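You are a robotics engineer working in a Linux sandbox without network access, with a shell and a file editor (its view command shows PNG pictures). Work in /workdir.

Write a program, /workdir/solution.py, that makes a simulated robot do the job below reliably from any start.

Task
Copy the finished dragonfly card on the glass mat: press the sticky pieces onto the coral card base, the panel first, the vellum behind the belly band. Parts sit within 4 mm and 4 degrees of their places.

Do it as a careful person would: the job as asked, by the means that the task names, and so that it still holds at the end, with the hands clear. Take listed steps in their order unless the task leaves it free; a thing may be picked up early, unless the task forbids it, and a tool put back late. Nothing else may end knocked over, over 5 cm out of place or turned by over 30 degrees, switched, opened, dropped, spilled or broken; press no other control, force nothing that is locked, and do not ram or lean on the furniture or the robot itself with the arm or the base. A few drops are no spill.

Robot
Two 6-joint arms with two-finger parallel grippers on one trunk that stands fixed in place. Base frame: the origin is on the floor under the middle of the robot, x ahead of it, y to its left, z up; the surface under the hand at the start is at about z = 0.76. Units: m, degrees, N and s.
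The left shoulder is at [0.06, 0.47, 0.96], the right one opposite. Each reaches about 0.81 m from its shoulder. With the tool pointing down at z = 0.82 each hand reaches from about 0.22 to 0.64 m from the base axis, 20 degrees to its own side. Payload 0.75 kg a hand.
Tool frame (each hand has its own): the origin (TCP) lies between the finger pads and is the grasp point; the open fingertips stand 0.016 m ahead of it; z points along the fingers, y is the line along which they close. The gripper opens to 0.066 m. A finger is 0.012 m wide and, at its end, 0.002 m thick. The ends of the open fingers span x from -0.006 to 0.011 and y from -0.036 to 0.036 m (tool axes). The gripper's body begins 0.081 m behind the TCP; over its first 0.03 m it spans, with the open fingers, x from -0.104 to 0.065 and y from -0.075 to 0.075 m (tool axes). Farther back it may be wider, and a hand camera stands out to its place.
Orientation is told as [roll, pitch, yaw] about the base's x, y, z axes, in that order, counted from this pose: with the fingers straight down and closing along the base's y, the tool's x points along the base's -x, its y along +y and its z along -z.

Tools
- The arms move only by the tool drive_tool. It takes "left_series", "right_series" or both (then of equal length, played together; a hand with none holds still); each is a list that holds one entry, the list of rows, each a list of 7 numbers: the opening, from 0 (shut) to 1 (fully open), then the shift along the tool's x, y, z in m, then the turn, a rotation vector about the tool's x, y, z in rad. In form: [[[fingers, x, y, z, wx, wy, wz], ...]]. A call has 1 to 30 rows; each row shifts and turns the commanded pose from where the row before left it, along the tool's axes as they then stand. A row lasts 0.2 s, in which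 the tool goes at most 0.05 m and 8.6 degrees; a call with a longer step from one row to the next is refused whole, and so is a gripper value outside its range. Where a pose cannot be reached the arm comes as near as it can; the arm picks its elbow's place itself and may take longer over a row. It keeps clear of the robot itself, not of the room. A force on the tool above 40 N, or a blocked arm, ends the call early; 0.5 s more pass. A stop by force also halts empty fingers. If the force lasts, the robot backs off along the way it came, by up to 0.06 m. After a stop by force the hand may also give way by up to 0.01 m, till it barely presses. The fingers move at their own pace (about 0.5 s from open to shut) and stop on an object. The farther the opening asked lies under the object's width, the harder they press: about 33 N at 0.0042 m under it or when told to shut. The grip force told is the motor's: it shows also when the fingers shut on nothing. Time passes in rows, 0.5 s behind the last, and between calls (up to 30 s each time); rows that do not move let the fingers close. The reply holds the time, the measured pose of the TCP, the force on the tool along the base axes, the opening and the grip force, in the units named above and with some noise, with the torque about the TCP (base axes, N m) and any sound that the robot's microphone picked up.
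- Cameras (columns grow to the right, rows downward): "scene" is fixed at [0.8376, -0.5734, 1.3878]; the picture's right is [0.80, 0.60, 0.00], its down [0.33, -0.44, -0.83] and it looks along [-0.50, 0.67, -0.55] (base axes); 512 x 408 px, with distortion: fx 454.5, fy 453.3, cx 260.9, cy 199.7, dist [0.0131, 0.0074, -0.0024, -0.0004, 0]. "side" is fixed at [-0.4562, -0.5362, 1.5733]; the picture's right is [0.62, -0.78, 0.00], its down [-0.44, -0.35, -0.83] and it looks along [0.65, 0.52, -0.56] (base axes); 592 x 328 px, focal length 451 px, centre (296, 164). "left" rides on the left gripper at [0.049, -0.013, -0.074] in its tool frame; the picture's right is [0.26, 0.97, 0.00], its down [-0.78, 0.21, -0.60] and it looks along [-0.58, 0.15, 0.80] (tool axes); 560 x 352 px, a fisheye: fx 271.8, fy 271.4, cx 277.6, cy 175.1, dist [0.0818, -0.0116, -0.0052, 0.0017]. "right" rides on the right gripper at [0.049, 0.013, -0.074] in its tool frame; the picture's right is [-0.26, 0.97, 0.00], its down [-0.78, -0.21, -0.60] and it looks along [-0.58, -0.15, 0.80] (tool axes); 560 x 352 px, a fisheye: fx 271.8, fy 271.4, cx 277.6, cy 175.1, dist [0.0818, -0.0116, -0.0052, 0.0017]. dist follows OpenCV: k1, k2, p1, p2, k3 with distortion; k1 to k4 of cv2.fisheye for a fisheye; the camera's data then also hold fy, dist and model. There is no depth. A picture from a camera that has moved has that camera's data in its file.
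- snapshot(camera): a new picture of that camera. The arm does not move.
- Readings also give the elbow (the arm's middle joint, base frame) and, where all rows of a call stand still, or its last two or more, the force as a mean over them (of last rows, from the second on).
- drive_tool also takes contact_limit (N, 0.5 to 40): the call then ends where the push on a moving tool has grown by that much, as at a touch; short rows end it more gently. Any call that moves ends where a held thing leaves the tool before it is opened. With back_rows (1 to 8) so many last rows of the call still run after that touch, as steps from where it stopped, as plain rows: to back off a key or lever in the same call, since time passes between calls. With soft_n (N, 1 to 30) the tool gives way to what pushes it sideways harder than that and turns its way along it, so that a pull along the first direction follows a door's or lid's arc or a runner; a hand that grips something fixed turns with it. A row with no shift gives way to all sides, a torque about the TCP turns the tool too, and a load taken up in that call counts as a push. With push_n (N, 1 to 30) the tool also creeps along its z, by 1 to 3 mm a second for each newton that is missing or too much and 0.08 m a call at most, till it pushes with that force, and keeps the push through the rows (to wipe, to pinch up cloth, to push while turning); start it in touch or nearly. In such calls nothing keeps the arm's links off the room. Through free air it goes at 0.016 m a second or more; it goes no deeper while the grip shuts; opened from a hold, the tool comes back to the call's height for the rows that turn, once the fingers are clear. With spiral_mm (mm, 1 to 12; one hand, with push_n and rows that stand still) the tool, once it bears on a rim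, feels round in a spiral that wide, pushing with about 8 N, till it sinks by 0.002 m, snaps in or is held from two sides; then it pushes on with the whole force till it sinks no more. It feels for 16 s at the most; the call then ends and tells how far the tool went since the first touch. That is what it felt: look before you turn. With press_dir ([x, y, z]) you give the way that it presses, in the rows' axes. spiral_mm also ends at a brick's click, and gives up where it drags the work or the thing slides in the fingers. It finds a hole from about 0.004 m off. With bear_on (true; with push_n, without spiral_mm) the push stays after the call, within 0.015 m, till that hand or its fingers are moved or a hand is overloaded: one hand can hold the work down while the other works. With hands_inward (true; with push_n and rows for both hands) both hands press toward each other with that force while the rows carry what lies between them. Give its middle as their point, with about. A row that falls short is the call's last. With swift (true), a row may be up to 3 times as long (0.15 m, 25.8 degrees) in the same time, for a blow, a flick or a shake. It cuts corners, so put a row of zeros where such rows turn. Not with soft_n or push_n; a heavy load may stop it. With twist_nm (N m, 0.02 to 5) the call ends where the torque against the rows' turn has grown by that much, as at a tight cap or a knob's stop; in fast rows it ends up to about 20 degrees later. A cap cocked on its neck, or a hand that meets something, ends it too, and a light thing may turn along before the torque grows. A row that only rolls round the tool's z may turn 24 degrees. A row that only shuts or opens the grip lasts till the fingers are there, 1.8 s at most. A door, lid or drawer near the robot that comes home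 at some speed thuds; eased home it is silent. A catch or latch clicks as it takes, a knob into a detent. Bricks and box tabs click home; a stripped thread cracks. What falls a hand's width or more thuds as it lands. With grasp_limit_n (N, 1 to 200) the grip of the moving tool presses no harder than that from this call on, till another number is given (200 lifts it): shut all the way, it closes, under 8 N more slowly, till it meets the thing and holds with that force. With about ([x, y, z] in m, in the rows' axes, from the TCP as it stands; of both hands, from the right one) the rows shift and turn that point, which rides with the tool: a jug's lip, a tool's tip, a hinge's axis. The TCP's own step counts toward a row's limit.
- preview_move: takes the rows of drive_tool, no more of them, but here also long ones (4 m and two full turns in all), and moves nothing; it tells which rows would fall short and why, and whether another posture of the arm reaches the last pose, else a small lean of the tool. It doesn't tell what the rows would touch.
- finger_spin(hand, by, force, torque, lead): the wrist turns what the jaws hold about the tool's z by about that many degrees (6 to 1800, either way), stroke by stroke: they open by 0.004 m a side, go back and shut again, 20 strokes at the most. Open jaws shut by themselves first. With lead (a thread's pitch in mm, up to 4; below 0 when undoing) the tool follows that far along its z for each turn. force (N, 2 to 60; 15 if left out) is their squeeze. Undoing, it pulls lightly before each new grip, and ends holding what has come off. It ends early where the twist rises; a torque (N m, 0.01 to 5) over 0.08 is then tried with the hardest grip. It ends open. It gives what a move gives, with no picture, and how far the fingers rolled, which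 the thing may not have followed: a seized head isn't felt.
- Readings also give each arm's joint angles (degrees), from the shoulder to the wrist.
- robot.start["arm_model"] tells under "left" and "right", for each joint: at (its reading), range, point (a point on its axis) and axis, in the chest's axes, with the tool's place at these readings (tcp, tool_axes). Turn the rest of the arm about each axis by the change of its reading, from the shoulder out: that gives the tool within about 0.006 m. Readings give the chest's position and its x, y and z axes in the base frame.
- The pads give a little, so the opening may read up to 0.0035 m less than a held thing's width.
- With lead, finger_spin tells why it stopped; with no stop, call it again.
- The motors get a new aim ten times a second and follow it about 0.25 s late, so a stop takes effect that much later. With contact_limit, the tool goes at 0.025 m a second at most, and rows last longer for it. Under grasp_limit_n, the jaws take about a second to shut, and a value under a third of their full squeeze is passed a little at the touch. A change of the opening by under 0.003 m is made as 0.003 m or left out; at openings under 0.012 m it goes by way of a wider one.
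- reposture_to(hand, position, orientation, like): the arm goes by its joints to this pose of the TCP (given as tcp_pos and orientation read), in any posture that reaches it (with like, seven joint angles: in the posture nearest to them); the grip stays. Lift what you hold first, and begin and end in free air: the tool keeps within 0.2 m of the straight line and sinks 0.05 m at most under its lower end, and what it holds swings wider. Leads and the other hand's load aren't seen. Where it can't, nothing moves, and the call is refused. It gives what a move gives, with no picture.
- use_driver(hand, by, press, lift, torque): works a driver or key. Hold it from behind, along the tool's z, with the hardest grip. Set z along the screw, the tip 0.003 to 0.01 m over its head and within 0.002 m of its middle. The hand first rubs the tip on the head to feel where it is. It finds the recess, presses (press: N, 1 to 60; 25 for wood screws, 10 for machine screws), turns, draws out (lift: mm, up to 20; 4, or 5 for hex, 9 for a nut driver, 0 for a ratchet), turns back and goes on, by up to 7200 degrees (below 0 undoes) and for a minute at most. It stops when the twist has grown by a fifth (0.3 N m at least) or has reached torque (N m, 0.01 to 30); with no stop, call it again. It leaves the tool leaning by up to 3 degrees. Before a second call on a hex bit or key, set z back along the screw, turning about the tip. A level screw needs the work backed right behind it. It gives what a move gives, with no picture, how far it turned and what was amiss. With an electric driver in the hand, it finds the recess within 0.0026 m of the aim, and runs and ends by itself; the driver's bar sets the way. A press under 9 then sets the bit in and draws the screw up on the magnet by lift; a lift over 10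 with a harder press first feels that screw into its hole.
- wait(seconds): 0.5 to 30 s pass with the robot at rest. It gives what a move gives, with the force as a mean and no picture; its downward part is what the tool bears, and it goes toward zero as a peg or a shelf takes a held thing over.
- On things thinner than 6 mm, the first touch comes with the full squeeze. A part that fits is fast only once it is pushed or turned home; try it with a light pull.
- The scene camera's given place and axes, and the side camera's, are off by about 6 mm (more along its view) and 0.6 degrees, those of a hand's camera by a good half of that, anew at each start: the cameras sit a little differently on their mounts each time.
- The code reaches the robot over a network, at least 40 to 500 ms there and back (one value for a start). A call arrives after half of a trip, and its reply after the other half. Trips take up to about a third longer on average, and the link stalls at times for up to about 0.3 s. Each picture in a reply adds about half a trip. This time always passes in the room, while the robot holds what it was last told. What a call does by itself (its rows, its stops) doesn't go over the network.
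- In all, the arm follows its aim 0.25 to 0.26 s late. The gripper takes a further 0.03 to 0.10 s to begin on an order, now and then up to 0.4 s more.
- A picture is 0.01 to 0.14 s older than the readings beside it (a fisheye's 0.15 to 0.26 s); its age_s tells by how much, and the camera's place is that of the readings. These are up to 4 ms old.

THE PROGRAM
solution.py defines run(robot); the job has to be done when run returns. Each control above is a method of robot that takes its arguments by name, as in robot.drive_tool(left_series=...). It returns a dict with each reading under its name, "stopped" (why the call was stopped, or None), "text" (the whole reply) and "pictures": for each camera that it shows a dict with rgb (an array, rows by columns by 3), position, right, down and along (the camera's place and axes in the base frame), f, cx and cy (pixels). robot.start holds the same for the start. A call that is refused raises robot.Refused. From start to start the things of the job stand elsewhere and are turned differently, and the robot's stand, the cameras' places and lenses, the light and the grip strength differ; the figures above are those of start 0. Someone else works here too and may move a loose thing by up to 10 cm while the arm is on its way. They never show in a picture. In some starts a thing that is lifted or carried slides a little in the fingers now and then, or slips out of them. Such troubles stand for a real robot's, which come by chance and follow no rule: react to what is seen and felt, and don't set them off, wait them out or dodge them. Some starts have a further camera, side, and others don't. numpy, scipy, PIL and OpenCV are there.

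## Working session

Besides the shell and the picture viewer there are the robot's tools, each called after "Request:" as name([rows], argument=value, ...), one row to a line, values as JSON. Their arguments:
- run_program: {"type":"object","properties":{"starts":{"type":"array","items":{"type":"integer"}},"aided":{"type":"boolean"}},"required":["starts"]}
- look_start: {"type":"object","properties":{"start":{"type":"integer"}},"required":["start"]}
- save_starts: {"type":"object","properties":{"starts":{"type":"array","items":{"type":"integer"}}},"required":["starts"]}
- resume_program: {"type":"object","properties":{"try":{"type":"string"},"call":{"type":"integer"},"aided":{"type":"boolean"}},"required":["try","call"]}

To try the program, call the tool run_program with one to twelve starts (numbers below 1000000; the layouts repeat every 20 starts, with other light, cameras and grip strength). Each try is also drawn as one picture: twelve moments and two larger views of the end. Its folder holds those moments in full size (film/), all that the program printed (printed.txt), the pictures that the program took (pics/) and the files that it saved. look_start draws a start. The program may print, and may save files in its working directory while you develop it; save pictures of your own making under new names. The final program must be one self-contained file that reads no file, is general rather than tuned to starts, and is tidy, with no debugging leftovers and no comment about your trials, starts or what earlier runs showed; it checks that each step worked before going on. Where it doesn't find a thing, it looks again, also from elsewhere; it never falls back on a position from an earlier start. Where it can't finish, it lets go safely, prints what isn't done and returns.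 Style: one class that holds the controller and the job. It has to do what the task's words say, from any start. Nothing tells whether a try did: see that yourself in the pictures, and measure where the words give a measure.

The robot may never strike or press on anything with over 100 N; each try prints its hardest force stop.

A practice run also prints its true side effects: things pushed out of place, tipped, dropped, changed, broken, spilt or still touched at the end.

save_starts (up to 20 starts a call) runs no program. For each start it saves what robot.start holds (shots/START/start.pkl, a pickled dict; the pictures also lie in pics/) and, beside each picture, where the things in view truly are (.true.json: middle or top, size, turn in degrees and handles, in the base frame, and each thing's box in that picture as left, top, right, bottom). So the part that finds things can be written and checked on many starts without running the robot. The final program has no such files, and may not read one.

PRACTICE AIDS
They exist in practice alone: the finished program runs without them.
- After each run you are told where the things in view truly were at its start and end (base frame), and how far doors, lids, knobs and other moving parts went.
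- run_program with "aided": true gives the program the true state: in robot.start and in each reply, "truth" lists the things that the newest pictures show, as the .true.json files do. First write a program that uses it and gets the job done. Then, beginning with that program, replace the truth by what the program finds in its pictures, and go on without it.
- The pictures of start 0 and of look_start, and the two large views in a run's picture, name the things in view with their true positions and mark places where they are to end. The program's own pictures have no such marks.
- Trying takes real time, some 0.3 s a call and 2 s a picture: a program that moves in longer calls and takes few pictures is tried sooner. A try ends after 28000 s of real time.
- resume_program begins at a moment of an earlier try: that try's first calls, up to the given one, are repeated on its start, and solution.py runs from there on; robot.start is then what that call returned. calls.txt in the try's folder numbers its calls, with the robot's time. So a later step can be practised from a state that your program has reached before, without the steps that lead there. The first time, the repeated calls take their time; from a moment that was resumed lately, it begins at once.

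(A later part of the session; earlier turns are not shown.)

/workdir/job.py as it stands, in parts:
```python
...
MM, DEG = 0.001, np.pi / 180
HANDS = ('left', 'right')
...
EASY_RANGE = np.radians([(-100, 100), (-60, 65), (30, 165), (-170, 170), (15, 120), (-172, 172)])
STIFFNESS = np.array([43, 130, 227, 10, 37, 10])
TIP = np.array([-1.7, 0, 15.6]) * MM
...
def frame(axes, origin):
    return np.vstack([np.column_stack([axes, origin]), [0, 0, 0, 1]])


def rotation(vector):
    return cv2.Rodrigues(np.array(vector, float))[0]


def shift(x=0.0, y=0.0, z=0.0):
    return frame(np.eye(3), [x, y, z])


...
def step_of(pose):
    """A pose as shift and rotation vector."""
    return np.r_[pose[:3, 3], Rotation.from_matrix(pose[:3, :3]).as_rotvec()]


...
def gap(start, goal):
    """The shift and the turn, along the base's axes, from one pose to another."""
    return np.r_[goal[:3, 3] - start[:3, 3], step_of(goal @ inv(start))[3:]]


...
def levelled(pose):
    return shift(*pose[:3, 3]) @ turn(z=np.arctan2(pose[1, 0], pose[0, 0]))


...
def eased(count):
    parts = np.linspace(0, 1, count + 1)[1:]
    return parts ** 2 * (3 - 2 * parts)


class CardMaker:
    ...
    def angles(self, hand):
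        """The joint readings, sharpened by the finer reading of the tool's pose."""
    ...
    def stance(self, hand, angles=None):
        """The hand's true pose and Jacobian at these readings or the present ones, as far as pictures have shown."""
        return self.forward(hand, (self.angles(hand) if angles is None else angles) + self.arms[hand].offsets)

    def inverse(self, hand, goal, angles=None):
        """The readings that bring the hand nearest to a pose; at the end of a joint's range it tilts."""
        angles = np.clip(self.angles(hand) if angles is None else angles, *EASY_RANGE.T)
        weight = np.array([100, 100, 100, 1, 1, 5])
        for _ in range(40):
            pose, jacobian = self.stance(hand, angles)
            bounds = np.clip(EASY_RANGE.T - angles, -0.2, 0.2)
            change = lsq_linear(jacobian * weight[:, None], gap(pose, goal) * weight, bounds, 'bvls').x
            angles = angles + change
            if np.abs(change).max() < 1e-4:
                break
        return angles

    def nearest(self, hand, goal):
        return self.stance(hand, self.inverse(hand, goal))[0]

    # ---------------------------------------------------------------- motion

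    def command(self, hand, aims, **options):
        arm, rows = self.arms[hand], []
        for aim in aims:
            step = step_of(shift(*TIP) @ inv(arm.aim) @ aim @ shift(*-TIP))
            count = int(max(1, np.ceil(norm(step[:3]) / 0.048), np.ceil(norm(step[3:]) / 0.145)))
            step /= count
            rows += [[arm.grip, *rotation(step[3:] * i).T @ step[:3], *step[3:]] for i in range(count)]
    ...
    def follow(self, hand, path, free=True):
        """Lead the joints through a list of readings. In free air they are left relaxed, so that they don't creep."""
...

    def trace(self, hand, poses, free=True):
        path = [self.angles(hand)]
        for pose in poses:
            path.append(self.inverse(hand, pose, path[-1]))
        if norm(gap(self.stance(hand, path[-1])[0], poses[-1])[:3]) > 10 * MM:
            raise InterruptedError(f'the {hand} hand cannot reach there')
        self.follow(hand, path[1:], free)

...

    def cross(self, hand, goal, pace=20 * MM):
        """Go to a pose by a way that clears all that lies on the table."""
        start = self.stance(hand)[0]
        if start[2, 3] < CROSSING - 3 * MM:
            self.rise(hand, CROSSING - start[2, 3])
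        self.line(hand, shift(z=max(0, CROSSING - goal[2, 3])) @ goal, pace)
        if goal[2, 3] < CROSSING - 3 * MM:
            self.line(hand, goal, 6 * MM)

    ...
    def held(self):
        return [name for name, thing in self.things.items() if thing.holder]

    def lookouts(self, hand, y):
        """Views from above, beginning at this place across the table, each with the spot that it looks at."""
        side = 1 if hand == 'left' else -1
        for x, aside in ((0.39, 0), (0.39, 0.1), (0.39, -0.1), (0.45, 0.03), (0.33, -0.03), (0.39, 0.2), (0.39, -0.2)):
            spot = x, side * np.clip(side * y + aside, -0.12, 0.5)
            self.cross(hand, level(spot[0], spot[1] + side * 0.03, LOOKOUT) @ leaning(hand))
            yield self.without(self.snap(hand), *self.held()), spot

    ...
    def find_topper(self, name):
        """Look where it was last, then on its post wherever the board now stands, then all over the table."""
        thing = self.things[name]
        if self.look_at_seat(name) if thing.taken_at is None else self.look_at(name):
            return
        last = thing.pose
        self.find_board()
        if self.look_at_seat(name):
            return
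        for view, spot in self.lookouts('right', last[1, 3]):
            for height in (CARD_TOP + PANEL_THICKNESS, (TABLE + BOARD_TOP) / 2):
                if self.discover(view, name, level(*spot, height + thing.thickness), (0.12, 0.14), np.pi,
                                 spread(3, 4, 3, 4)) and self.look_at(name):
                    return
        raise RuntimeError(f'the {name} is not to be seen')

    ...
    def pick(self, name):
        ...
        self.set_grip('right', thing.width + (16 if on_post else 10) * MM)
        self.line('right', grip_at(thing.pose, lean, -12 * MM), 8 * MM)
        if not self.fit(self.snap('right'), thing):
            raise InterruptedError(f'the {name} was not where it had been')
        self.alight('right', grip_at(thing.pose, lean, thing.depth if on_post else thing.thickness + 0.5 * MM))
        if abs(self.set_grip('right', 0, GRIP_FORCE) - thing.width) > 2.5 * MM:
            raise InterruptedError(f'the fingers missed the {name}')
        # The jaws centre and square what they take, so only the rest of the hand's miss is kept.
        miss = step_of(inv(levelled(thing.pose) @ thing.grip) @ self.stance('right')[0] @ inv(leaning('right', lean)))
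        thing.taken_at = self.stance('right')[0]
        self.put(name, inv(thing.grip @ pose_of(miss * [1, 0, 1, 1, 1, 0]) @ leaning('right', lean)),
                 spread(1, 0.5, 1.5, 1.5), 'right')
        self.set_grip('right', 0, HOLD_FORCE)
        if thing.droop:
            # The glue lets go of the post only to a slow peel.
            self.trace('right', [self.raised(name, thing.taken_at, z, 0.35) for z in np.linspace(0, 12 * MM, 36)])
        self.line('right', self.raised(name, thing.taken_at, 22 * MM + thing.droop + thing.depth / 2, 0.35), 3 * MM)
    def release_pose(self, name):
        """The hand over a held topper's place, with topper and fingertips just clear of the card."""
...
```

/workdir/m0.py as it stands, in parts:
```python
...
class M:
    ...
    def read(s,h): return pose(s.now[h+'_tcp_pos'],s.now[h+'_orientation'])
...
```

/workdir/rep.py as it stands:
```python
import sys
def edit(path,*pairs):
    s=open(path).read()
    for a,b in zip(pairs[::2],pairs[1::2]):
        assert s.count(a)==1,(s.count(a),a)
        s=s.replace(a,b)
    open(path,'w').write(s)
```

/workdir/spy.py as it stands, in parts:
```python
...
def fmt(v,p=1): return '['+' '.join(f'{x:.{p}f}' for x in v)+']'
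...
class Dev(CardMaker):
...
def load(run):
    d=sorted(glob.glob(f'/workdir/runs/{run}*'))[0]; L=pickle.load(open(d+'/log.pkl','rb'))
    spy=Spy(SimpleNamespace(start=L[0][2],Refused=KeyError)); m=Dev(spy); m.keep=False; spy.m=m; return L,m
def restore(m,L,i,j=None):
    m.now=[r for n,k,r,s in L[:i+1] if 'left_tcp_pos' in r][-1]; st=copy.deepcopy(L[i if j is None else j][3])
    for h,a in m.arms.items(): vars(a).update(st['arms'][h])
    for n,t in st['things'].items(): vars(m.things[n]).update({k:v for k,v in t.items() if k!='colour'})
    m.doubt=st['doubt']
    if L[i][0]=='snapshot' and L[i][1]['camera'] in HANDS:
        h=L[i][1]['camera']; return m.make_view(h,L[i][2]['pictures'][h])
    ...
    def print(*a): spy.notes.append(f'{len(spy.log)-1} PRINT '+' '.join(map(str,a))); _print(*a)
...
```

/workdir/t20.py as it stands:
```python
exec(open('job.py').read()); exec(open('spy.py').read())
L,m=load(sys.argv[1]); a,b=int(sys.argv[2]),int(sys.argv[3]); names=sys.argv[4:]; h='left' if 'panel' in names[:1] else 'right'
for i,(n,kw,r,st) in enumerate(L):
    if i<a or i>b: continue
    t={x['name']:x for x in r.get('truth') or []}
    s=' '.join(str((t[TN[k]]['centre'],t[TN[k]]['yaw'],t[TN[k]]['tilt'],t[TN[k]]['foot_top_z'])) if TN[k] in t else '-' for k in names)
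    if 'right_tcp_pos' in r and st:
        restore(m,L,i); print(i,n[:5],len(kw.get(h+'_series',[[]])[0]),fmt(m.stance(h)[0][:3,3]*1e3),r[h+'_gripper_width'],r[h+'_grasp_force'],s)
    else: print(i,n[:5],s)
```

Request:
run_program(starts=[0,1,8,18], aided=true)

```text
start 0: the program ran to its end; ended at 1030 s after 435 calls; force stops 0; side effects: none; picture: runs/050_start0/film.png
truly, at the start (base frame, m): embossed coral panel middle [0.377, 0.284, 0.799], turned -90.0 degrees; vellum strip middle [0.296, -0.127, 0.782], turned -95.0 degrees; pearled belly band middle [0.351, -0.132, 0.783], turned -95.0 degrees; sentiment label middle [0.401, -0.192, 0.783], turned -95.0 degrees; die-cut butterfly middle [0.312, -0.227, 0.784], turned -95.0 degrees; small dragonfly middle [0.45, -0.194, 0.784], turned -95.0 degrees; large dragonfly middle [0.432, -0.088, 0.784], turned -95.0 degrees; topper board middle [0.371, -0.134, 0.771], turned -95.0 degrees; coral card base middle [0.385, 0.1, 0.777], turned -90.0 degrees; card platform middle [0.385, 0.1, 0.769], turned -90.0 degrees; yellow blending tool middle [0.56, -0.255, 0.796], turned -90.0 degrees; pink dye pad lid middle [0.586, -0.105, 0.778], turned -67.0 degrees; pink dye ink pad middle [0.586, -0.105, 0.773], turned -67.0 degrees; coral dye pad lid middle [0.602, -0.143, 0.778], turned -67.0 degrees; panel board middle [0.377, 0.284, 0.779], turned -90.0 degrees; coral dye ink pad middle [0.602, -0.143, 0.773], turned -67.0 degrees
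truly, at the end (base frame, m): embossed coral panel middle [0.385, 0.097, 0.779], turned -89.0 degrees; vellum strip middle [0.341, 0.096, 0.78], turned -90.0 degrees; pearled belly band middle [0.341, 0.097, 0.781], turned -89.0 degrees; sentiment label middle [0.434, 0.063, 0.781], turned -90.0 degrees; die-cut butterfly middle [0.442, 0.13, 0.782], turned -89.0 degrees; small dragonfly middle [0.397, 0.066, 0.782], turned -90.0 degrees; large dragonfly middle [0.357, 0.126, 0.784], turned -90.0 degrees; topper board middle [0.375, -0.125, 0.771], turned -96.0 degrees; panel board middle [0.377, 0.284, 0.779], turned -90.0 degrees; pink dye pad lid middle [0.586, -0.105, 0.778], turned -67.0 degrees; coral card base middle [0.385, 0.098, 0.777], turned -90.0 degrees; pink dye ink pad middle [0.586, -0.105, 0.773], turned -67.0 degrees; card platform middle [0.385, 0.098, 0.769], turned -90.0 degrees; yellow blending tool middle [0.56, -0.255, 0.796], turned -90.0 degrees; coral dye pad lid middle [0.602, -0.143, 0.778], turned -67.0 degrees; coral dye ink pad middle [0.602, -0.143, 0.773], turned -67.0 degrees
truly, parts that move: leaf folder flap turns from 0 (shut) to 178 (open) degrees: -0 at the start, -0 to -0 on the way, -0 at the end; orange card flap turns from 0 (shut) to 178 (open) degrees: -0 at the start, -0 to -0 on the way, -0 at the end; flower folder flap turns from 0 (shut) to 178 (open) degrees: -0 at the start, -0 to -0 on the way, -0 at the end; peach card blank front turns from 0 (shut) to 178 (open) degrees: 2.4 at the start, 2.4 to 2.4 on the way, 2.4 at the end; dragonfly greeting card front turns from 0 (shut) to 178 (open) degrees: -0 at the start, -0 to -0 on the way, -0 at the end
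396 TRUTH MOVED topper board [0.373, -0.13, 0.771] -96.0 [0.375, -0.125, 0.771] -96.0
Working on the butterfly: the card was not where it had been.
The card is finished.
436 calls 1030.2 s panel(1,0,1) vellu(2,0,0) band(1,0,1) large(1,0,0) label(1,0,0) small(0,0,0) butte(-1,-0,1)

start 1: the program ran to its end; ended at 902 s after 455 calls; force stops 0; side effects: none; picture: runs/050_start1/film.png
truly, at the start (base frame, m): embossed coral panel middle [0.385, 0.287, 0.799], turned -83.0 degrees; vellum strip middle [0.281, -0.165, 0.782], turned -86.0 degrees; pearled belly band middle [0.336, -0.161, 0.783], turned -86.0 degrees; sentiment label middle [0.395, -0.212, 0.783], turned -86.0 degrees; die-cut butterfly middle [0.313, -0.261, 0.784], turned -86.0 degrees; small dragonfly middle [0.444, -0.206, 0.784], turned -86.0 degrees; large dragonfly middle [0.408, -0.104, 0.784], turned -86.0 degrees; coral card base middle [0.385, 0.1, 0.777], turned -90.0 degrees; card platform middle [0.385, 0.1, 0.769], turned -90.0 degrees; topper board middle [0.356, -0.159, 0.771], turned -86.0 degrees; panel board middle [0.385, 0.287, 0.779], turned -83.0 degrees; yellow blending tool middle [0.56, -0.255, 0.796], turned -90.0 degrees; pink dye pad lid middle [0.591, -0.114, 0.778], turned -67.0 degrees; orange card flap middle [0.639, 0.016, 0.768], turned to -0.0 degrees (shut 0.0, open 178.0); pink dye ink pad middle [0.591, -0.114, 0.773], turned -67.0 degrees; coral dye pad lid middle [0.607, -0.152, 0.778], turned -67.0 degrees
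truly, at the end (base frame, m): embossed coral panel middle [0.386, 0.098, 0.779], turned -90.0 degrees; vellum strip middle [0.342, 0.099, 0.78], turned -90.0 degrees; pearled belly band middle [0.342, 0.098, 0.781], turned -89.0 degrees; sentiment label middle [0.434, 0.065, 0.781], turned -89.0 degrees; die-cut butterfly middle [0.441, 0.129, 0.782], turned -91.0 degrees; small dragonfly middle [0.395, 0.065, 0.782], turned -89.0 degrees; large dragonfly middle [0.357, 0.126, 0.783], turned -89.0 degrees; topper board middle [0.373, -0.12, 0.771], turned -88.0 degrees; panel board middle [0.385, 0.287, 0.779], turned -83.0 degrees; pink dye pad lid middle [0.591, -0.114, 0.778], turned -67.0 degrees; coral card base middle [0.385, 0.098, 0.777], turned -90.0 degrees; pink dye ink pad middle [0.591, -0.114, 0.773], turned -67.0 degrees; yellow blending tool middle [0.56, -0.255, 0.796], turned -90.0 degrees; card platform middle [0.385, 0.098, 0.769], turned -90.0 degrees; coral dye pad lid middle [0.607, -0.152, 0.778], turned -67.0 degrees; coral dye ink pad middle [0.607, -0.152, 0.773], turned -67.0 degrees
truly, parts that move: orange card flap turns from 0 (shut) to 178 (open) degrees: -0 at the start, -0 to -0 on the way, -0 at the end; leaf folder flap turns from 0 (shut) to 178 (open) degrees: -0 at the start, -0 to -0 on the way, -0 at the end; dragonfly greeting card front turns from 0 (shut) to 178 (open) degrees: -0 at the start, -0 to -0 on the way, -0 at the end; flower folder flap turns from 0 (shut) to 178 (open) degrees: -0 at the start, -0 to -0 on the way, -0 at the end; peach card blank front turns from 0 (shut) to 178 (open) degrees: 2.4 at the start, 2.4 to 2.4 on the way, 2.4 at the end
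415 TRUTH MOVED topper board [0.357, -0.158, 0.771] -86.0 [0.36, -0.151, 0.771] -87.0
416 TRUTH MOVED topper board [0.36, -0.151, 0.771] -87.0 [0.373, -0.12, 0.771] -88.0
Working on the butterfly: the card was not where it had been.
The card is finished.
456 calls 902.1 s panel(0,1,0) vellu(-1,1,0) band(0,1,1) large(1,0,1) label(-1,0,1) small(1,-2,1) butte(-0,-1,-1)

start 8: the program ran to its end; ended at 905 s after 478 calls; force stops 0; side effects: none; picture: runs/050_start8/film.png
truly, at the start (base frame, m): embossed coral panel middle [0.387, 0.156, 0.799], turned -96.0 degrees; vellum strip middle [0.294, -0.305, 0.782], turned -81.0 degrees; pearled belly band middle [0.349, -0.296, 0.783], turned -81.0 degrees; sentiment label middle [0.412, -0.342, 0.783], turned -81.0 degrees; die-cut butterfly middle [0.335, -0.398, 0.784], turned -81.0 degrees; small dragonfly middle [0.46, -0.331, 0.784], turned -81.0 degrees; large dragonfly middle [0.415, -0.233, 0.784], turned -81.0 degrees; coral card base middle [0.385, -0.05, 0.777], turned -90.0 degrees; card platform middle [0.385, -0.05, 0.769], turned -90.0 degrees; panel board middle [0.387, 0.156, 0.779], turned -96.0 degrees; topper board middle [0.368, -0.293, 0.771], turned -81.0 degrees; yellow blending tool middle [0.56, -0.405, 0.796], turned -90.0 degrees; pink dye pad lid middle [0.596, -0.271, 0.778], turned -66.0 degrees; wooden stamp middle [0.535, -0.505, 0.772], turned -82.0 degrees; coral dye pad lid middle [0.613, -0.308, 0.778], turned -66.0 degrees; pink blending tool middle [0.63, -0.405, 0.796], turned -90.0 degrees
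truly, at the end (base frame, m): embossed coral panel middle [0.384, -0.052, 0.779], turned -89.0 degrees; vellum strip middle [0.34, -0.051, 0.78], turned -90.0 degrees; pearled belly band middle [0.343, -0.051, 0.781], turned -91.0 degrees; sentiment label middle [0.433, -0.086, 0.781], turned -89.0 degrees; die-cut butterfly middle [0.442, -0.022, 0.782], turned -90.0 degrees; small dragonfly middle [0.396, -0.083, 0.782], turned -88.0 degrees; large dragonfly middle [0.358, -0.022, 0.783], turned -89.0 degrees; topper board middle [0.368, -0.292, 0.771], turned -81.0 degrees; panel board middle [0.387, 0.156, 0.779], turned -96.0 degrees; coral card base middle [0.384, -0.052, 0.777], turned -90.0 degrees; pink dye pad lid middle [0.596, -0.271, 0.778], turned -66.0 degrees; card platform middle [0.385, -0.051, 0.769], turned -90.0 degrees; yellow blending tool middle [0.56, -0.405, 0.796], turned -90.0 degrees; pink dye ink pad middle [0.596, -0.271, 0.773], turned -66.0 degrees; coral dye pad lid middle [0.613, -0.308, 0.778], turned -66.0 degrees; pink blending tool middle [0.63, -0.405, 0.796], turned -90.0 degrees
truly, parts that move: peach card blank front turns from 0 (shut) to 178 (open) degrees: 2.4 at the start, 2.4 to 2.4 on the way, 2.4 at the end; orange card flap turns from 0 (shut) to 178 (open) degrees: -0 at the start, -0 to -0 on the way, -0 at the end; leaf folder flap turns from 0 (shut) to 178 (open) degrees: -0 at the start, -0 to -0 on the way, -0 at the end; flower folder flap turns from 0 (shut) to 178 (open) degrees: -0 at the start, -0 to -0 on the way, -0 at the end; dragonfly greeting card front turns from 0 (shut) to 178 (open) degrees: -0 at the start, -0 to -0 on the way, -0 at the end
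The card is finished.
479 calls 905.4 s panel(0,0,1) vellu(-1,0,0) band(-1,3,-1) large(-2,2,1) label(-0,0,1) small(-1,0,2) butte(1,1,0)

start 18: the program ran to its end; ended at 1010 s after 494 calls; force stops 0; side effects: none; picture: runs/050_start18/film.png
truly, at the start (base frame, m): embossed coral panel middle [0.371, 0.234, 0.799], turned -102.0 degrees; vellum strip middle [0.316, -0.27, 0.782], turned -90.0 degrees; pearled belly band middle [0.371, -0.27, 0.783], turned -90.0 degrees; sentiment label middle [0.426, -0.326, 0.783], turned -90.0 degrees; die-cut butterfly middle [0.34, -0.368, 0.784], turned -90.0 degrees; small dragonfly middle [0.475, -0.324, 0.784], turned -90.0 degrees; large dragonfly middle [0.447, -0.219, 0.784], turned -90.0 degrees; coral card base middle [0.385, 0.0, 0.777], turned -90.0 degrees; card platform middle [0.385, 0.0, 0.769], turned -90.0 degrees; panel board middle [0.371, 0.234, 0.779], turned -102.0 degrees; topper board middle [0.391, -0.27, 0.771], turned -90.0 degrees; yellow blending tool middle [0.56, -0.355, 0.796], turned -90.0 degrees; wooden stamp middle [0.535, -0.455, 0.772], turned -82.0 degrees; pink dye pad lid middle [0.591, -0.215, 0.778], turned -66.0 degrees; coral dye pad lid middle [0.608, -0.253, 0.778], turned -66.0 degrees; pink blending tool middle [0.63, -0.355, 0.796], turned -90.0 degrees
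truly, at the end (base frame, m): embossed coral panel middle [0.385, -0.004, 0.779], turned -89.0 degrees; vellum strip middle [0.341, -0.001, 0.78], turned -90.0 degrees; pearled belly band middle [0.341, -0.002, 0.781], turned 90.0 degrees; sentiment label middle [0.434, -0.034, 0.781], turned -91.0 degrees; die-cut butterfly middle [0.442, 0.029, 0.782], turned -89.0 degrees; small dragonfly middle [0.398, -0.035, 0.782], turned -89.0 degrees; large dragonfly middle [0.356, 0.026, 0.784], turned -90.0 degrees; panel board middle [0.371, 0.234, 0.779], turned -102.0 degrees; topper board middle [0.39, -0.27, 0.771], turned -91.0 degrees; coral card base middle [0.385, -0.002, 0.777], turned -90.0 degrees; pink dye pad lid middle [0.591, -0.215, 0.778], turned -66.0 degrees; card platform middle [0.385, -0.002, 0.769], turned -90.0 degrees; pink dye ink pad middle [0.591, -0.215, 0.773], turned -66.0 degrees; yellow blending tool middle [0.56, -0.355, 0.796], turned -90.0 degrees; coral dye pad lid middle [0.608, -0.253, 0.778], turned -66.0 degrees; coral dye ink pad middle [0.608, -0.253, 0.773], turned -66.0 degrees
truly, parts that move: peach card blank front turns from 0 (shut) to 178 (open) degrees: 2.4 at the start, 2.4 to 2.4 on the way, 2.4 at the end; leaf folder flap turns from 0 (shut) to 178 (open) degrees: -0 at the start, -0 to -0 on the way, -0 at the end; orange card flap turns from 0 (shut) to 178 (open) degrees: -0 at the start, -0 to -0 on the way, -0 at the end; flower folder flap turns from 0 (shut) to 178 (open) degrees: -0 at the start, -0 to -0 on the way, -0 at the end; dragonfly greeting card front turns from 0 (shut) to 178 (open) degrees: -0 at the start, -0 to -0 on the way, -0 at the end
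Working on the band: stopped in row 14 (right hand): the held thing left the tool; the commanded pose is now the measured one.
The card is finished.
495 calls 1009.4 s panel(2,0,1) vellu(-1,0,0) band(-0,0,180) large(0,-1,0) label(-2,0,-1) small(1,1,1) butte(-0,-0,1)
```

```bash
cd /workdir; sed -n '/attach butterfly/,$p' runs/050_start1/notes.txt | cut -c1-170; python t20.py 050_start1 405 420 butterfly board | cut -c1-190; sed -n '/attach band/,/attach large/p' runs/050_start18/notes.txt | cut -c1-170
```

```text
401 attach butterfly t=784
401 find_topper butterfly t=784
403   fit r butterfly ok 1.00 [313.9 -255.9 786.1 -0.0 0.0 -85.7] d [-0.5 -0.8 0.4 -0.0 0.0 -0.6] T[0.314, -0.259, 0.784] -86.0 t0
403  in_place butterfly False [388.5 -130.1 2.4 0.0 -0.0 3.4]
403 pick butterfly t=789
404   grip r 34.5 -> 0.0347 0.1
406   fit r butterfly ok 0.99 [314.0 -256.1 786.1 -0.0 0.0 -85.6] d [0.2 0.1 0.0 -0.0 0.0 0.1] T[0.314, -0.259, 0.784] -86.0 t0
411   alight 5 [-0.8 -1.0 -0.3 -0.5 -0.1 -0.2]
412   grip r 0.0 -> 0.0187 3.7
413   grip r 0.0 -> 0.0182 10.4
414 lay butterfly t=815
415 TRUTH MOVED topper board [0.357, -0.158, 0.771] -86.0 [0.36, -0.151, 0.771] -87.0
415 PRINT 415 TRUTH MOVED topper board [0.357, -0.158, 0.771] -86.0 [0.36, -0.151, 0.771] -87.0
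416 TRUTH MOVED topper board [0.36, -0.151, 0.771] -87.0 [0.373, -0.12, 0.771] -88.0
416 PRINT 416 TRUTH MOVED topper board [0.36, -0.151, 0.771] -87.0 [0.373, -0.12, 0.771] -88.0
417   fit r card FAIL 0.00 [381.4 103.1 777.9 -0.0 0.0 -89.1] d [0.0 0.0 0.0 0.0 -0.0 -0.0] T[0.385, 0.098, 0.777] -90.0 t0
417 survey right card t=824
419   fit r card ok 1.00 [381.6 103.8 778.0 -0.0 0.0 -89.1] d [1.3 -0.4 0.0 -0.0 0.0 -1.6] T[0.385, 0.098, 0.777] -90.0 t0
419 PRINT Working on the butterfly: the card was not where it had been.
419 RECOVER
419 lay butterfly t=828
421   fit r card ok 1.00 [380.7 103.0 778.0 -0.0 -0.0 -89.3] d [0.8 -0.9 -0.0 -0.0 -0.0 -0.2] T[0.385, 0.098, 0.777] -90.0 t0
421   fit r butterfly ok 0.62 [437.4 135.5 805.1 -6.1 3.0 -87.9] d [-0.9 0.1 -1.2 -3.1 -5.1 0.4] T[0.441, 0.129, 0.803] -89.0 t9
423   fit r card ok 0.95 [380.6 102.7 778.0 -0.0 -0.0 -89.4] d [0.3 -0.1 0.0 -0.0 -0.0 -0.0] T[0.385, 0.098, 0.777] -90.0 t0
423   fit r butterfly ok 0.74 [438.5 134.3 798.7 -3.5 3.8 -88.6] d [-0.1 0.1 -0.2 -1.6 -2.0 0.5] T[0.442, 0.128, 0.797] -90.0 t11
432   alight 9 [-1.1 0.8 -0.8 0.5 0.0 0.0]
432  in_place butterfly True [-0.8 -1.1 1.4 -2.2 5.5 0.3]
433   grip r 26.5 -> 0.0262 0.1
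434 find_topper butterfly t=857
437   grip r 66.0 -> 0.0659 0.1
438   fit r card ok 0.98 [381.6 103.3 778.0 -0.0 -0.0 -89.2] d [-0.6 1.0 0.0 -0.0 -0.0 0.1] T[0.386, 0.098, 0.777] -90.0 t0
438   fit r butterfly ok 1.00 [436.5 135.0 784.4 0.0 0.1 -90.1] d [-0.2 0.3 0.4 0.0 0.1 -1.0] T[0.441, 0.129, 0.782] -91.0 t0
438  in_place butterfly True [-0.6 -1.4 0.4 0.0 0.1 -0.9]
438 press butterfly t=863
439   grip r 0.0 -> 0.0 11.3
445   alight 5 [0.2 0.1 0.1 9.5 -9.0 -0.2]
447   bear 8 [-0.4 -0.5 -0.6 -1.0 -1.1 0.5] z 6.5 [-5.09, -2.97, 16.01]
452   grip r 66.0 -> 0.0659 0.0
453   fit r card ok 0.96 [381.5 102.7 778.0 -0.0 -0.0 -89.1] d [0.2 0.1 0.0 -0.0 -0.0 0.0] T[0.385, 0.098, 0.777] -90.0 t0
453   fit r butterfly ok 1.00 [436.6 134.6 784.7 0.0 0.1 -90.0] d [0.4 -0.1 0.3 0.0 0.1 0.1] T[0.441, 0.129, 0.782] -91.0 t0
453  in_place butterfly True [-0.6 -1.4 0.8 0.1 0.1 -0.9]
453 PRINT The card is finished.
453 park right t=894
405 drive 12 [313.1 -256.6 798.8] 0.0347 0.0 ([0.314, -0.259, 0.784], -86.0, 0, [0.782, 0.786]) ([0.357, -0.158, 0.771], -86.0, 0, [0.76, 0.782])
406 snaps ([0.314, -0.259, 0.784], -86.0, 0, [0.782, 0.786]) ([0.357, -0.158, 0.771], -86.0, 0, [0.76, 0.782])
407 drive 30 [315.3 -257.6 787.8] 0.0347 0.0 ([0.314, -0.259, 0.784], -86.0, 0, [0.782, 0.786]) ([0.357, -0.158, 0.771], -86.0, 0, [0.76, 0.782])
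408 drive 10 [315.6 -256.5 787.8] 0.0347 0.1 ([0.314, -0.259, 0.784], -86.0, 0, [0.782, 0.786]) ([0.357, -0.158, 0.771], -86.0, 0, [0.76, 0.782])
409 drive 5 [314.1 -255.8 785.0] 0.0347 0.1 ([0.314, -0.259, 0.784], -86.0, 0, [0.782, 0.786]) ([0.357, -0.158, 0.771], -86.0, 0, [0.76, 0.782])
410 drive 5 [312.9 -256.1 783.7] 0.0347 0.1 ([0.314, -0.259, 0.784], -86.0, 0, [0.782, 0.786]) ([0.357, -0.158, 0.771], -86.0, 0, [0.76, 0.782])
411 drive 5 [312.6 -256.8 781.8] 0.0347 0.0 ([0.314, -0.259, 0.784], -86.0, 0, [0.782, 0.786]) ([0.357, -0.158, 0.771], -86.0, 0, [0.76, 0.782])
412 drive 1 [312.2 -256.8 781.6] 0.0187 3.7 ([0.314, -0.259, 0.784], -87.0, 0, [0.782, 0.787]) ([0.357, -0.158, 0.771], -86.0, 0, [0.76, 0.782])
413 drive 1 [311.9 -256.8 781.7] 0.0182 10.4 ([0.313, -0.259, 0.784], -86.0, 0, [0.782, 0.786]) ([0.357, -0.158, 0.771], -86.0, 0, [0.76, 0.782])
414 drive 12 [309.6 -256.6 806.6] 0.0182 10.6 ([0.311, -0.259, 0.809], -86.0, 1, [0.807, 0.811]) ([0.357, -0.158, 0.771], -86.0, 0, [0.76, 0.782])
415 drive 30 [432.1 99.7 804.6] 0.0182 10.5 ([0.437, 0.095, 0.808], -87.0, 26, [0.799, 0.817]) ([0.36, -0.151, 0.771], -87.0, 0, [0.76, 0.782])
416 drive 9 [446.5 130.3 815.4] 0.0182 9.9 ([0.452, 0.125, 0.819], -86.0, 30, [0.808, 0.829]) ([0.373, -0.12, 0.771], -88.0, 0, [0.76, 0.782])
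417 snaps ([0.452, 0.125, 0.819], -86.0, 30, [0.808, 0.829]) ([0.373, -0.12, 0.771], -88.0, 0, [0.76, 0.782])
418 drive 14 [375.7 76.4 942.8] 0.0182 9.8 ([0.379, 0.074, 0.944], -56.0, 8, [0.94, 0.949]) ([0.373, -0.12, 0.771], -88.0, 0, [0.76, 0.782])
419 snaps ([0.379, 0.074, 0.944], -56.0, 8, [0.94, 0.949]) ([0.373, -0.12, 0.771], -88.0, 0, [0.76, 0.782])
420 drive 18 [435.8 134.1 801.3] 0.0182 9.8 ([0.441, 0.13, 0.804], -89.0, 9, [0.799, 0.808]) ([0.373, -0.12, 0.771], -88.0, 0, [0.76, 0.782])
206 attach band t=430
206 find_topper band t=430
208   fit r band ok 1.00 [372.4 -266.2 782.8 -0.0 0.0 -90.4] d [0.4 -1.6 0.3 -0.0 0.0 -0.5] T[0.369, -0.27, 0.783] -91.0 t0
208  in_place band False [268.6 29.4 1.7 -0.0 0.0 -0.9]
208 pick band t=435
209   grip r 42.5 -> 0.0429 0.1
211   fit r band ok 1.00 [372.4 -266.3 782.8 0.0 0.1 -90.4] d [0.1 -0.0 0.0 0.1 0.1 0.0] T[0.369, -0.27, 0.783] -91.0 t0
217   alight 6 [0.2 0.2 -0.4 -0.1 -0.3 0.1]
218   grip r 0.0 -> 0.0264 5.4
219   grip r 0.0 -> 0.0263 9.7
220 lay band t=459
221 STOPPED stopped in row 14 (right hand): the held thing left the tool; the commanded pose is now the measured one
221 PRINT Working on the band: stopped in row 14 (right hand): the held thing left the tool; the commanded pose is now the measured one.
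221 RECOVER
222   grip r 8.0 -> 0.0081 0.1
223 find_topper band t=468
225   grip r 66.0 -> 0.066 0.1
226   fit r band FAIL 0.27 [353.1 -110.3 762.7 -0.8 -7.3 -90.0] d [3.5 1.1 -16.0 -0.8 -7.2 -0.6] T[0.352, -0.143, 0.768] -90.0 t7
226   fit r band FAIL 0.31 [353.2 -133.1 775.9 14.2 -6.7 -90.1] d [-3.1 -0.3 -2.8 14.1 -6.7 0.1] T[0.352, -0.143, 0.768] -90.0 t7
226 survey right board t=471
228   fit r board ok 0.95 [392.6 -265.1 766.0 -0.0 0.0 -90.4] d [-0.4 0.6 -0.0 -0.0 0.0 -0.4] T[0.389, -0.27, 0.771] -91.0 t0
230   fit r band FAIL 0.02 [373.0 -262.5 782.5 -0.0 0.0 -90.9] d [-2.4 0.4 0.0 -0.0 0.0 -0.5] T[0.352, -0.143, 0.768] -90.0 t7
230   fit r band FAIL 0.16 [354.1 -236.2 780.3 3.2 -2.8 -91.4] d [-2.0 -0.5 -2.2 3.2 -2.8 -0.9] T[0.352, -0.143, 0.768] -90.0 t7
232   fit r band ok 1.00 [354.3 -137.9 770.8 2.2 7.9 90.3] d [2.5 0.7 -9.9 2.2 7.9 0.1] T[0.352, -0.143, 0.768] -90.0 t7
235   fit r band ok 1.00 [354.7 -138.3 768.6 2.0 7.6 90.3] d [-0.1 -0.5 -2.2 -0.2 -0.2 0.0] T[0.352, -0.143, 0.768] -90.0 t7
235  in_place band False [140.2 12.8 -12.5 -12.0 3.1 179.2]
235 pick band t=492
236   grip r 36.5 -> 0.036 0.1
238   fit r band ok 1.00 [354.6 -138.4 768.6 1.7 7.6 90.4] d [-0.1 0.1 -0.1 -0.3 -0.1 0.0] T[0.352, -0.143, 0.768] -90.0 t7
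246   alight 8 [-1.8 -1.2 -1.1 -0.6 0.4 0.0]
247   grip r 0.0 -> 0.0264 4.9
248   grip r 0.0 -> 0.0263 9.4
249 lay band t=518
252   fit r card ok 0.97 [384.5 1.8 777.9 0.0 -0.0 -89.3] d [0.3 0.0 0.0 0.0 -0.0 0.1] T[0.385, -0.001, 0.777] -90.0 t0
252   fit r band FAIL 0.08 [339.2 -1.5 812.4 1.7 6.9 -89.1] d [4.8 -0.3 -0.9 1.1 6.3 0.2] T[0.34, 0.001, 0.813] 90.0 t7
254   fit r card ok 1.00 [384.5 1.9 777.9 0.0 -0.0 -89.3] d [-0.1 0.0 -0.0 0.0 -0.0 -0.0] T[0.385, -0.001, 0.777] -90.0 t0
254   fit r band FAIL 0.38 [339.3 -7.6 788.6 3.0 5.4 -88.9] d [6.1 -0.1 0.5 3.6 5.9 0.1] T[0.34, -0.004, 0.788] 90.0 t6
260   alight 6 [-0.7 0.5 -0.3 -0.1 0.5 -0.5]
260  in_place band True [-0.5 -0.7 2.9 -0.5 -0.1 -0.5]
261   grip r 34.5 -> 0.0342 0.1
262 find_topper band t=549
265   grip r 66.0 -> 0.066 0.0
266   fit r card ok 0.98 [384.2 1.8 777.9 0.0 -0.0 -89.3] d [0.1 -0.3 0.0 0.0 -0.0 -0.0] T[0.385, -0.001, 0.777] -90.0 t0
266   fit r band ok 1.00 [339.6 2.1 781.2 0.7 -0.1 -89.5] d [-0.2 -0.2 0.1 0.7 -0.1 0.2] T[0.341, -0.001, 0.781] 90.0 t0
266  in_place band True [-0.8 -0.6 0.1 0.6 -0.1 -0.2]
266 press band t=554
267   grip r 0.0 -> 0.0 11.8
275   alight 7 [0.4 0.1 0.5 -0.2 0.3 -0.2]
277   bear 8 [0.4 -0.4 -0.3 -0.4 -0.7 0.7] z 4.3 [0.74, 3.93, 17.86]
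287   alight 7 [-0.1 1.1 0.9 0.2 0.1 0.0]
289   bear 8 [0.5 -0.2 -0.6 -0.3 -1.1 1.0] z 4.4 [0.2, 4.09, 17.18]
297   alight 5 [0.7 0.9 0.2 0.2 -0.1 0.3]
299   bear 8 [-0.2 -0.3 -0.4 -0.3 -0.8 0.8] z 4.0 [2.77, 6.69, 17.25]
304   grip r 66.0 -> 0.0658 0.1
305   fit r card ok 1.00 [384.2 1.3 777.9 0.0 -0.0 -89.3] d [0.4 -0.0 0.0 -0.0 -0.0 0.0] T[0.385, -0.002, 0.777] -90.0 t0
305   fit r band ok 1.00 [339.4 1.5 781.2 1.3 -0.1 -89.5] d [0.6 -0.2 0.1 0.6 -0.0 0.1] T[0.341, -0.001, 0.781] 90.0 t0
305  in_place band True [-0.7 -0.8 0.1 1.3 -0.1 -0.1]
305 attach large dragonfly t=633
```

```bash
cd /workdir; cat > t45.py <<'E'
exec(open('job.py').read()); exec(open('spy.py').read())
L,m=load(sys.argv[1])
for i in map(int,sys.argv[2:]):
    restore(m,L,i); T=m.stance('right')[0]
    print(i,L[i][0],fmt(np.degrees(m.angles('right'))),fmt(T[:3,3]*1e3),'lean %.1f'%np.degrees(np.arccos(-T[2,2])),'z',fmt(T[:3,2],2), m.now['right_elbow'])
print(np.degrees(m.arms['right'].limits))
E
python t45.py 050_start1 402 411 414 415 416 418 420 432 445;  python t45.py 050_start0 392 393 394 395 396 397 398 399 400
```

```text
402 drive_tool [25.3 4.5 140.2 54.7 28.7 79.1] [314.3 -257.8 820.6] lean 29.7 z [0.10 0.48 -0.87] [0.1348, -0.4339, 1.254]
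411 drive_tool [28.3 11.8 148.7 117.8 22.8 31.7] [312.6 -256.8 781.8] lean 35.6 z [0.27 0.51 -0.81] [0.166, -0.4131, 1.2409]
414 drive_tool [28.2 5.4 148.7 100.9 20.9 49.6] [309.6 -256.6 806.6] lean 35.7 z [0.27 0.52 -0.81] [0.1369, -0.4292, 1.253]
415 drive_tool [55.5 49.7 81.6 156.6 14.7 23.5] [432.1 99.7 804.6] lean 61.6 z [0.43 0.77 -0.48] [0.2121, -0.2499, 1.1083]
416 drive_tool [56.1 54.3 72.4 158.8 14.0 21.7] [446.5 130.3 815.4] lean 65.7 z [0.45 0.79 -0.41] [0.2149, -0.239, 1.0871]
418 drive_tool [53.7 44.3 45.6 18.6 70.2 141.4] [375.7 76.4 942.8] lean 29.0 z [-0.06 0.48 -0.87] [0.209, -0.2669, 1.133]
420 drive_tool [56.0 59.4 49.1 12.3 32.2 171.4] [435.8 134.1 801.3] lean 41.2 z [0.25 0.61 -0.75] [0.221, -0.231, 1.0619]
432 drive_tool [57.2 58.2 59.0 12.1 16.3 171.3] [434.8 133.6 781.8] lean 47.6 z [0.35 0.65 -0.67] [0.215, -0.229, 1.0669]
445 drive_tool [53.5 64.8 41.0 23.5 39.9 128.9] [437.8 135.1 785.1] lean 40.4 z [0.13 0.64 -0.76] [0.2361, -0.2308, 1.0338]
[[-175.  175.]
 [-104.   70.]
 [   2.  178.]
 [-175.  175.]
 [-105.  126.]
 [-175.  175.]]
392 drive_tool [37.8 12.8 146.9 154.1 17.9 15.0] [313.4 -229.1 782.2] lean 35.8 z [0.36 0.46 -0.81] [0.158, -0.3939, 1.2391]
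393 drive_tool [37.8 12.8 146.9 154.1 17.9 15.0] [313.6 -229.0 782.3] lean 35.8 z [0.36 0.46 -0.81] [0.158, -0.3939, 1.2391]
394 drive_tool [37.3 7.3 147.5 144.7 15.1 24.7] [313.9 -229.5 805.4] lean 37.1 z [0.37 0.48 -0.80] [0.1373, -0.411, 1.25]
395 drive_tool [55.0 53.1 75.2 167.1 14.3 14.8] [443.1 120.2 811.8] lean 64.4 z [0.45 0.78 -0.43] [0.2179, -0.2441, 1.093]
396 drive_tool [55.2 54.3 72.7 166.8 14.5 15.0] [446.7 128.9 816.0] lean 65.9 z [0.46 0.79 -0.41] [0.219, -0.242, 1.0869]
397 snapshot [55.2 54.3 72.7 166.8 14.5 15.0] [446.7 128.9 816.0] lean 65.9 z [0.46 0.79 -0.41] [0.219, -0.242, 1.0869]
398 drive_tool [51.9 42.1 48.0 21.9 68.9 137.4] [385.0 66.4 951.6] lean 28.8 z [-0.02 0.48 -0.88] [0.2109, -0.277, 1.143]
399 snapshot [51.9 42.1 48.0 21.9 68.9 137.4] [385.0 66.4 951.6] lean 28.8 z [-0.02 0.48 -0.88] [0.2109, -0.277, 1.143]
400 drive_tool [54.4 59.8 47.5 12.0 35.5 171.9] [445.6 122.3 799.3] lean 38.5 z [0.27 0.56 -0.78] [0.2289, -0.235, 1.0591]
[[-175.  175.]
 [-104.   70.]
 [   2.  178.]
 [-175.  175.]
 [-105.  126.]
 [-175.  175.]]
```

View /workdir/runs/050_start1/film.png

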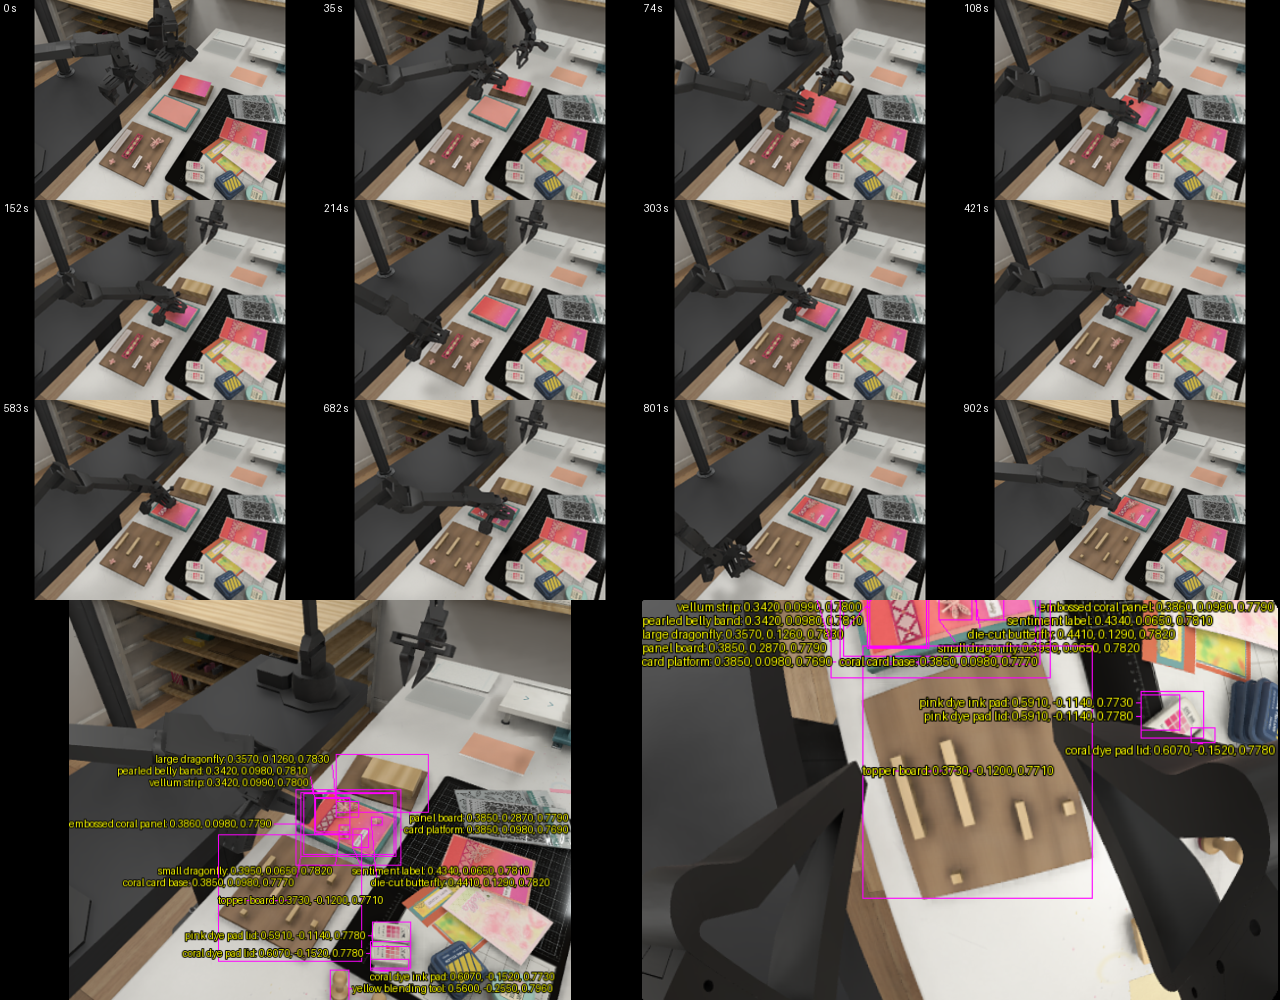

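```bash
cd /workdir; cat > t46.py <<'E'
exec(open('job.py').read()); exec(open('spy.py').read())
for run in sys.argv[1:]:
    L,m=load(run); prev=None
    for i,(n,kw,r,st) in enumerate(L):
        if n!='drive_tool': continue
        restore(m,L,i); cur={h:m.angles(h) for h in HANDS}
        if prev:
            for h in HANDS:
                a,b=prev[h],cur[h]
                if np.abs(a-b).max()<20*DEG: continue
                A,B=m.stance(h,a)[0],m.stance(h,b)[0]; w=gap(A,B); dev=[];ln=[]
                for p in np.linspace(0,1,11):
                    T=m.stance(h,a+(b-a)*p)[0]; dev.append(norm(gap(frame(rotation(w[3:]*p)@A[:3,:3],[0,0,0]),T)[3:])/DEG); ln.append(np.degrees(np.arccos(-T[2,2])))
                if max(dev)>5: print(run,i,h[0],m.held(),fmt(a/DEG,0),fmt(b/DEG,0),'dev %.0f lean %.0f..%.0f'%(max(dev),min(ln),max(ln)))
        prev=cur
E
python t46.py 050_start0 050_start8
```

```text
050_start0 29 r ['panel'] [52 41 48 21 67 139] [42 27 93 70 40 85] dev 8 lean 31..52
050_start0 380 r [] [49 53 54 30 57 116] [33 5 140 63 20 88] dev 6 lean 30..35
050_start0 398 r ['butterfly'] [55 54 73 167 15 15] [52 42 48 22 69 137] dev 36 lean 29..81
050_start8 312 r [] [52 30 97 28 27 132] [4 20 117 37 53 61] dev 6 lean 24..31
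050_start8 416 r ['butterfly'] [-5 5 146 57 33 59] [47 36 89 11 25 161] dev 7 lean 24..31
```

```bash
cd /workdir; cat > /tmp/ed.py <<'E'
from rep import edit
s=open('job.py').read()
def between(a,b): 
    i=s.index(a); return s[i:s.index(b,i)]
edit('job.py',
between("    def nearest(self","    # ---------------------------------------------------------------- motion"),
'''    def posture_for(self, hand, goal):
        """The same from the present readings, unless the wrist gets nearer when it is unwound first."""
        present = self.angles(hand)
        unwound = np.r_[present[:3], 0, 50 * DEG, present[3] + present[5]]
        postures = [self.inverse(hand, goal, seed) for seed in (present, unwound)]
        kept, fresh = (norm(gap(self.stance(hand, angles)[0], goal) * MISS_WEIGHT) for angles in postures)
        return postures[int(fresh < kept - 3 * DEG)]

    def nearest(self, hand, goal):
        return self.stance(hand, self.posture_for(hand, goal))[0]

''',
"        weight = np.array([100, 100, 100, 1, 1, 5])\n","",
"lsq_linear(jacobian * weight[:, None], gap(pose, goal) * weight, bounds","lsq_linear(jacobian * MISS_WEIGHT[:, None], gap(pose, goal) * MISS_WEIGHT, bounds",
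"STIFFNESS = ","MISS_WEIGHT = np.array([100, 100, 100, 1, 1, 5])\nSTIFFNESS = ",
between("    def trace(self","    def cross("),
'''    def trace(self, hand, poses):
        path = [self.angles(hand)]
        for pose in poses:
            path.append(self.inverse(hand, pose, path[-1]))
        self.follow(hand, path[1:])

    def line(self, hand, goal, pace=15 * MM):
        """Go straight, and turn the hand on the way as even turns of the joints would."""
        start, end = self.angles(hand), self.posture_for(hand, goal)
        first, last = self.stance(hand)[0], self.stance(hand, end)[0]
        if norm(gap(last, goal)[:3]) > 10 * MM:
            raise InterruptedError(f'the {hand} hand cannot reach there')
        way, path = gap(first, last)[:3], []
        for part in eased(int(max(norm(way), np.abs(end - start).max() * 0.15) / pace) + 2):
            angles = start + (end - start) * part
            pose = frame(self.stance(hand, angles)[0][:3, :3], first[:3, 3] + way * part)
            path.append(self.inverse(hand, pose, angles))
        self.follow(hand, path)

''',
"        miss = step_of(inv(levelled(thing.pose) @ thing.grip) @ self.stance","        miss = step_of(inv(thing.pose @ thing.grip) @ self.stance",
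'''        for view, spot in self.lookouts('right', last[1, 3]):
''','''        swing = np.pi / 2 if len(thing.corners) == 4 else np.pi
        for view, spot in self.lookouts('right', last[1, 3]):
''',
"(0.12, 0.14), np.pi,","(0.12, 0.14), swing,",
)
E
python /tmp/ed.py; cat > t47.py <<'E'
exec(open('job.py').read()); exec(open('spy.py').read())
import time
for run,i in (('050_start0',394),('050_start1',414),('050_start8',415)):
    L,m=load(run); restore(m,L,i); P=[]
    m.follow=lambda h,path,free=True: P.extend(path)
    t=time.time(); m.line('right',shift(z=.022)@m.release_pose('butterfly'),12*MM); print(run,time.time()-t,len(P))
    for a in P[::4]+P[-1:]:
        T=m.stance('right',a)[0]; print(fmt(a/DEG,0),fmt(T[:3,3]*1e3,0),'lean %.1f'%np.degrees(np.arccos(-T[2,2])),'xz %.2f'%T[2,0],'yz %.2f'%T[2,1])
E
python t47.py
```

```text
050_start0 0.06211113929748535 34
[37 7 147 145 15 25] [314 -229 805] lean 37.2 xz 0.60 yz -0.00
[38 10 145 143 19 27] [321 -209 805] lean 39.9 xz 0.64 yz -0.03
[38 16 138 135 24 34] [336 -168 805] lean 44.3 xz 0.69 yz -0.10
[39 23 127 120 28 49] [356 -113 805] lean 47.6 xz 0.72 yz -0.17
[41 31 110 98 28 73] [379 -51 805] lean 47.6 xz 0.71 yz -0.22
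[45 39 92 70 27 105] [401 11 805] lean 44.4 xz 0.66 yz -0.22
[49 47 73 42 29 137] [421 65 804] lean 40.6 xz 0.63 yz -0.18
[53 55 57 22 32 161] [436 106 804] lean 39.1 xz 0.62 yz -0.12
[55 59 47 12 35 172] [443 126 804] lean 39.2 xz 0.63 yz -0.09
[55 60 47 12 35 172] [443 127 804] lean 39.2 xz 0.63 yz -0.08
050_start1 0.06975245475769043 36
[28 5 149 101 21 50] [310 -256 807] lean 35.7 xz 0.58 yz -0.01
[30 8 146 102 21 51] [316 -236 806] lean 36.8 xz 0.60 yz -0.02
[34 13 139 99 22 57] [329 -196 806] lean 38.5 xz 0.62 yz -0.06
[39 19 128 91 22 70] [347 -141 806] lean 39.7 xz 0.63 yz -0.10
[43 26 114 76 22 91] [368 -77 806] lean 40.0 xz 0.63 yz -0.13
[48 34 98 56 22 116] [389 -13 805] lean 39.7 xz 0.62 yz -0.14
[51 43 81 36 25 140] [408 47 805] lean 39.5 xz 0.62 yz -0.13
[54 51 65 22 28 159] [424 96 805] lean 40.2 xz 0.63 yz -0.12
[56 57 53 14 31 169] [434 127 805] lean 41.3 xz 0.65 yz -0.11
[56 59 50 12 32 172] [437 134 805] lean 41.6 xz 0.66 yz -0.11
050_start8 0.04548525810241699 34
[-5 5 146 57 33 59] [333 -396 806] lean 30.0 xz 0.50 yz 0.00
[1 5 144 56 32 66] [339 -374 805] lean 29.0 xz 0.48 yz -0.01
[11 8 140 52 28 80] [351 -331 805] lean 27.0 xz 0.45 yz -0.03
[23 12 132 43 26 101] [368 -273 805] lean 24.9 xz 0.42 yz -0.03
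[33 18 121 31 25 123] [387 -208 804] lean 23.6 xz 0.40 yz -0.02
[40 24 110 20 25 142] [405 -142 804] lean 24.2 xz 0.41 yz -0.00
[45 31 98 13 26 155] [422 -84 804] lean 26.2 xz 0.44 yz 0.01
[47 36 90 10 26 162] [435 -41 803] lean 28.7 xz 0.48 yz 0.01
[49 39 85 9 26 164] [441 -20 803] lean 30.1 xz 0.50 yz 0.00
[49 39 85 9 26 165] [441 -19 803] lean 30.2 xz 0.50 yz 0.00
```

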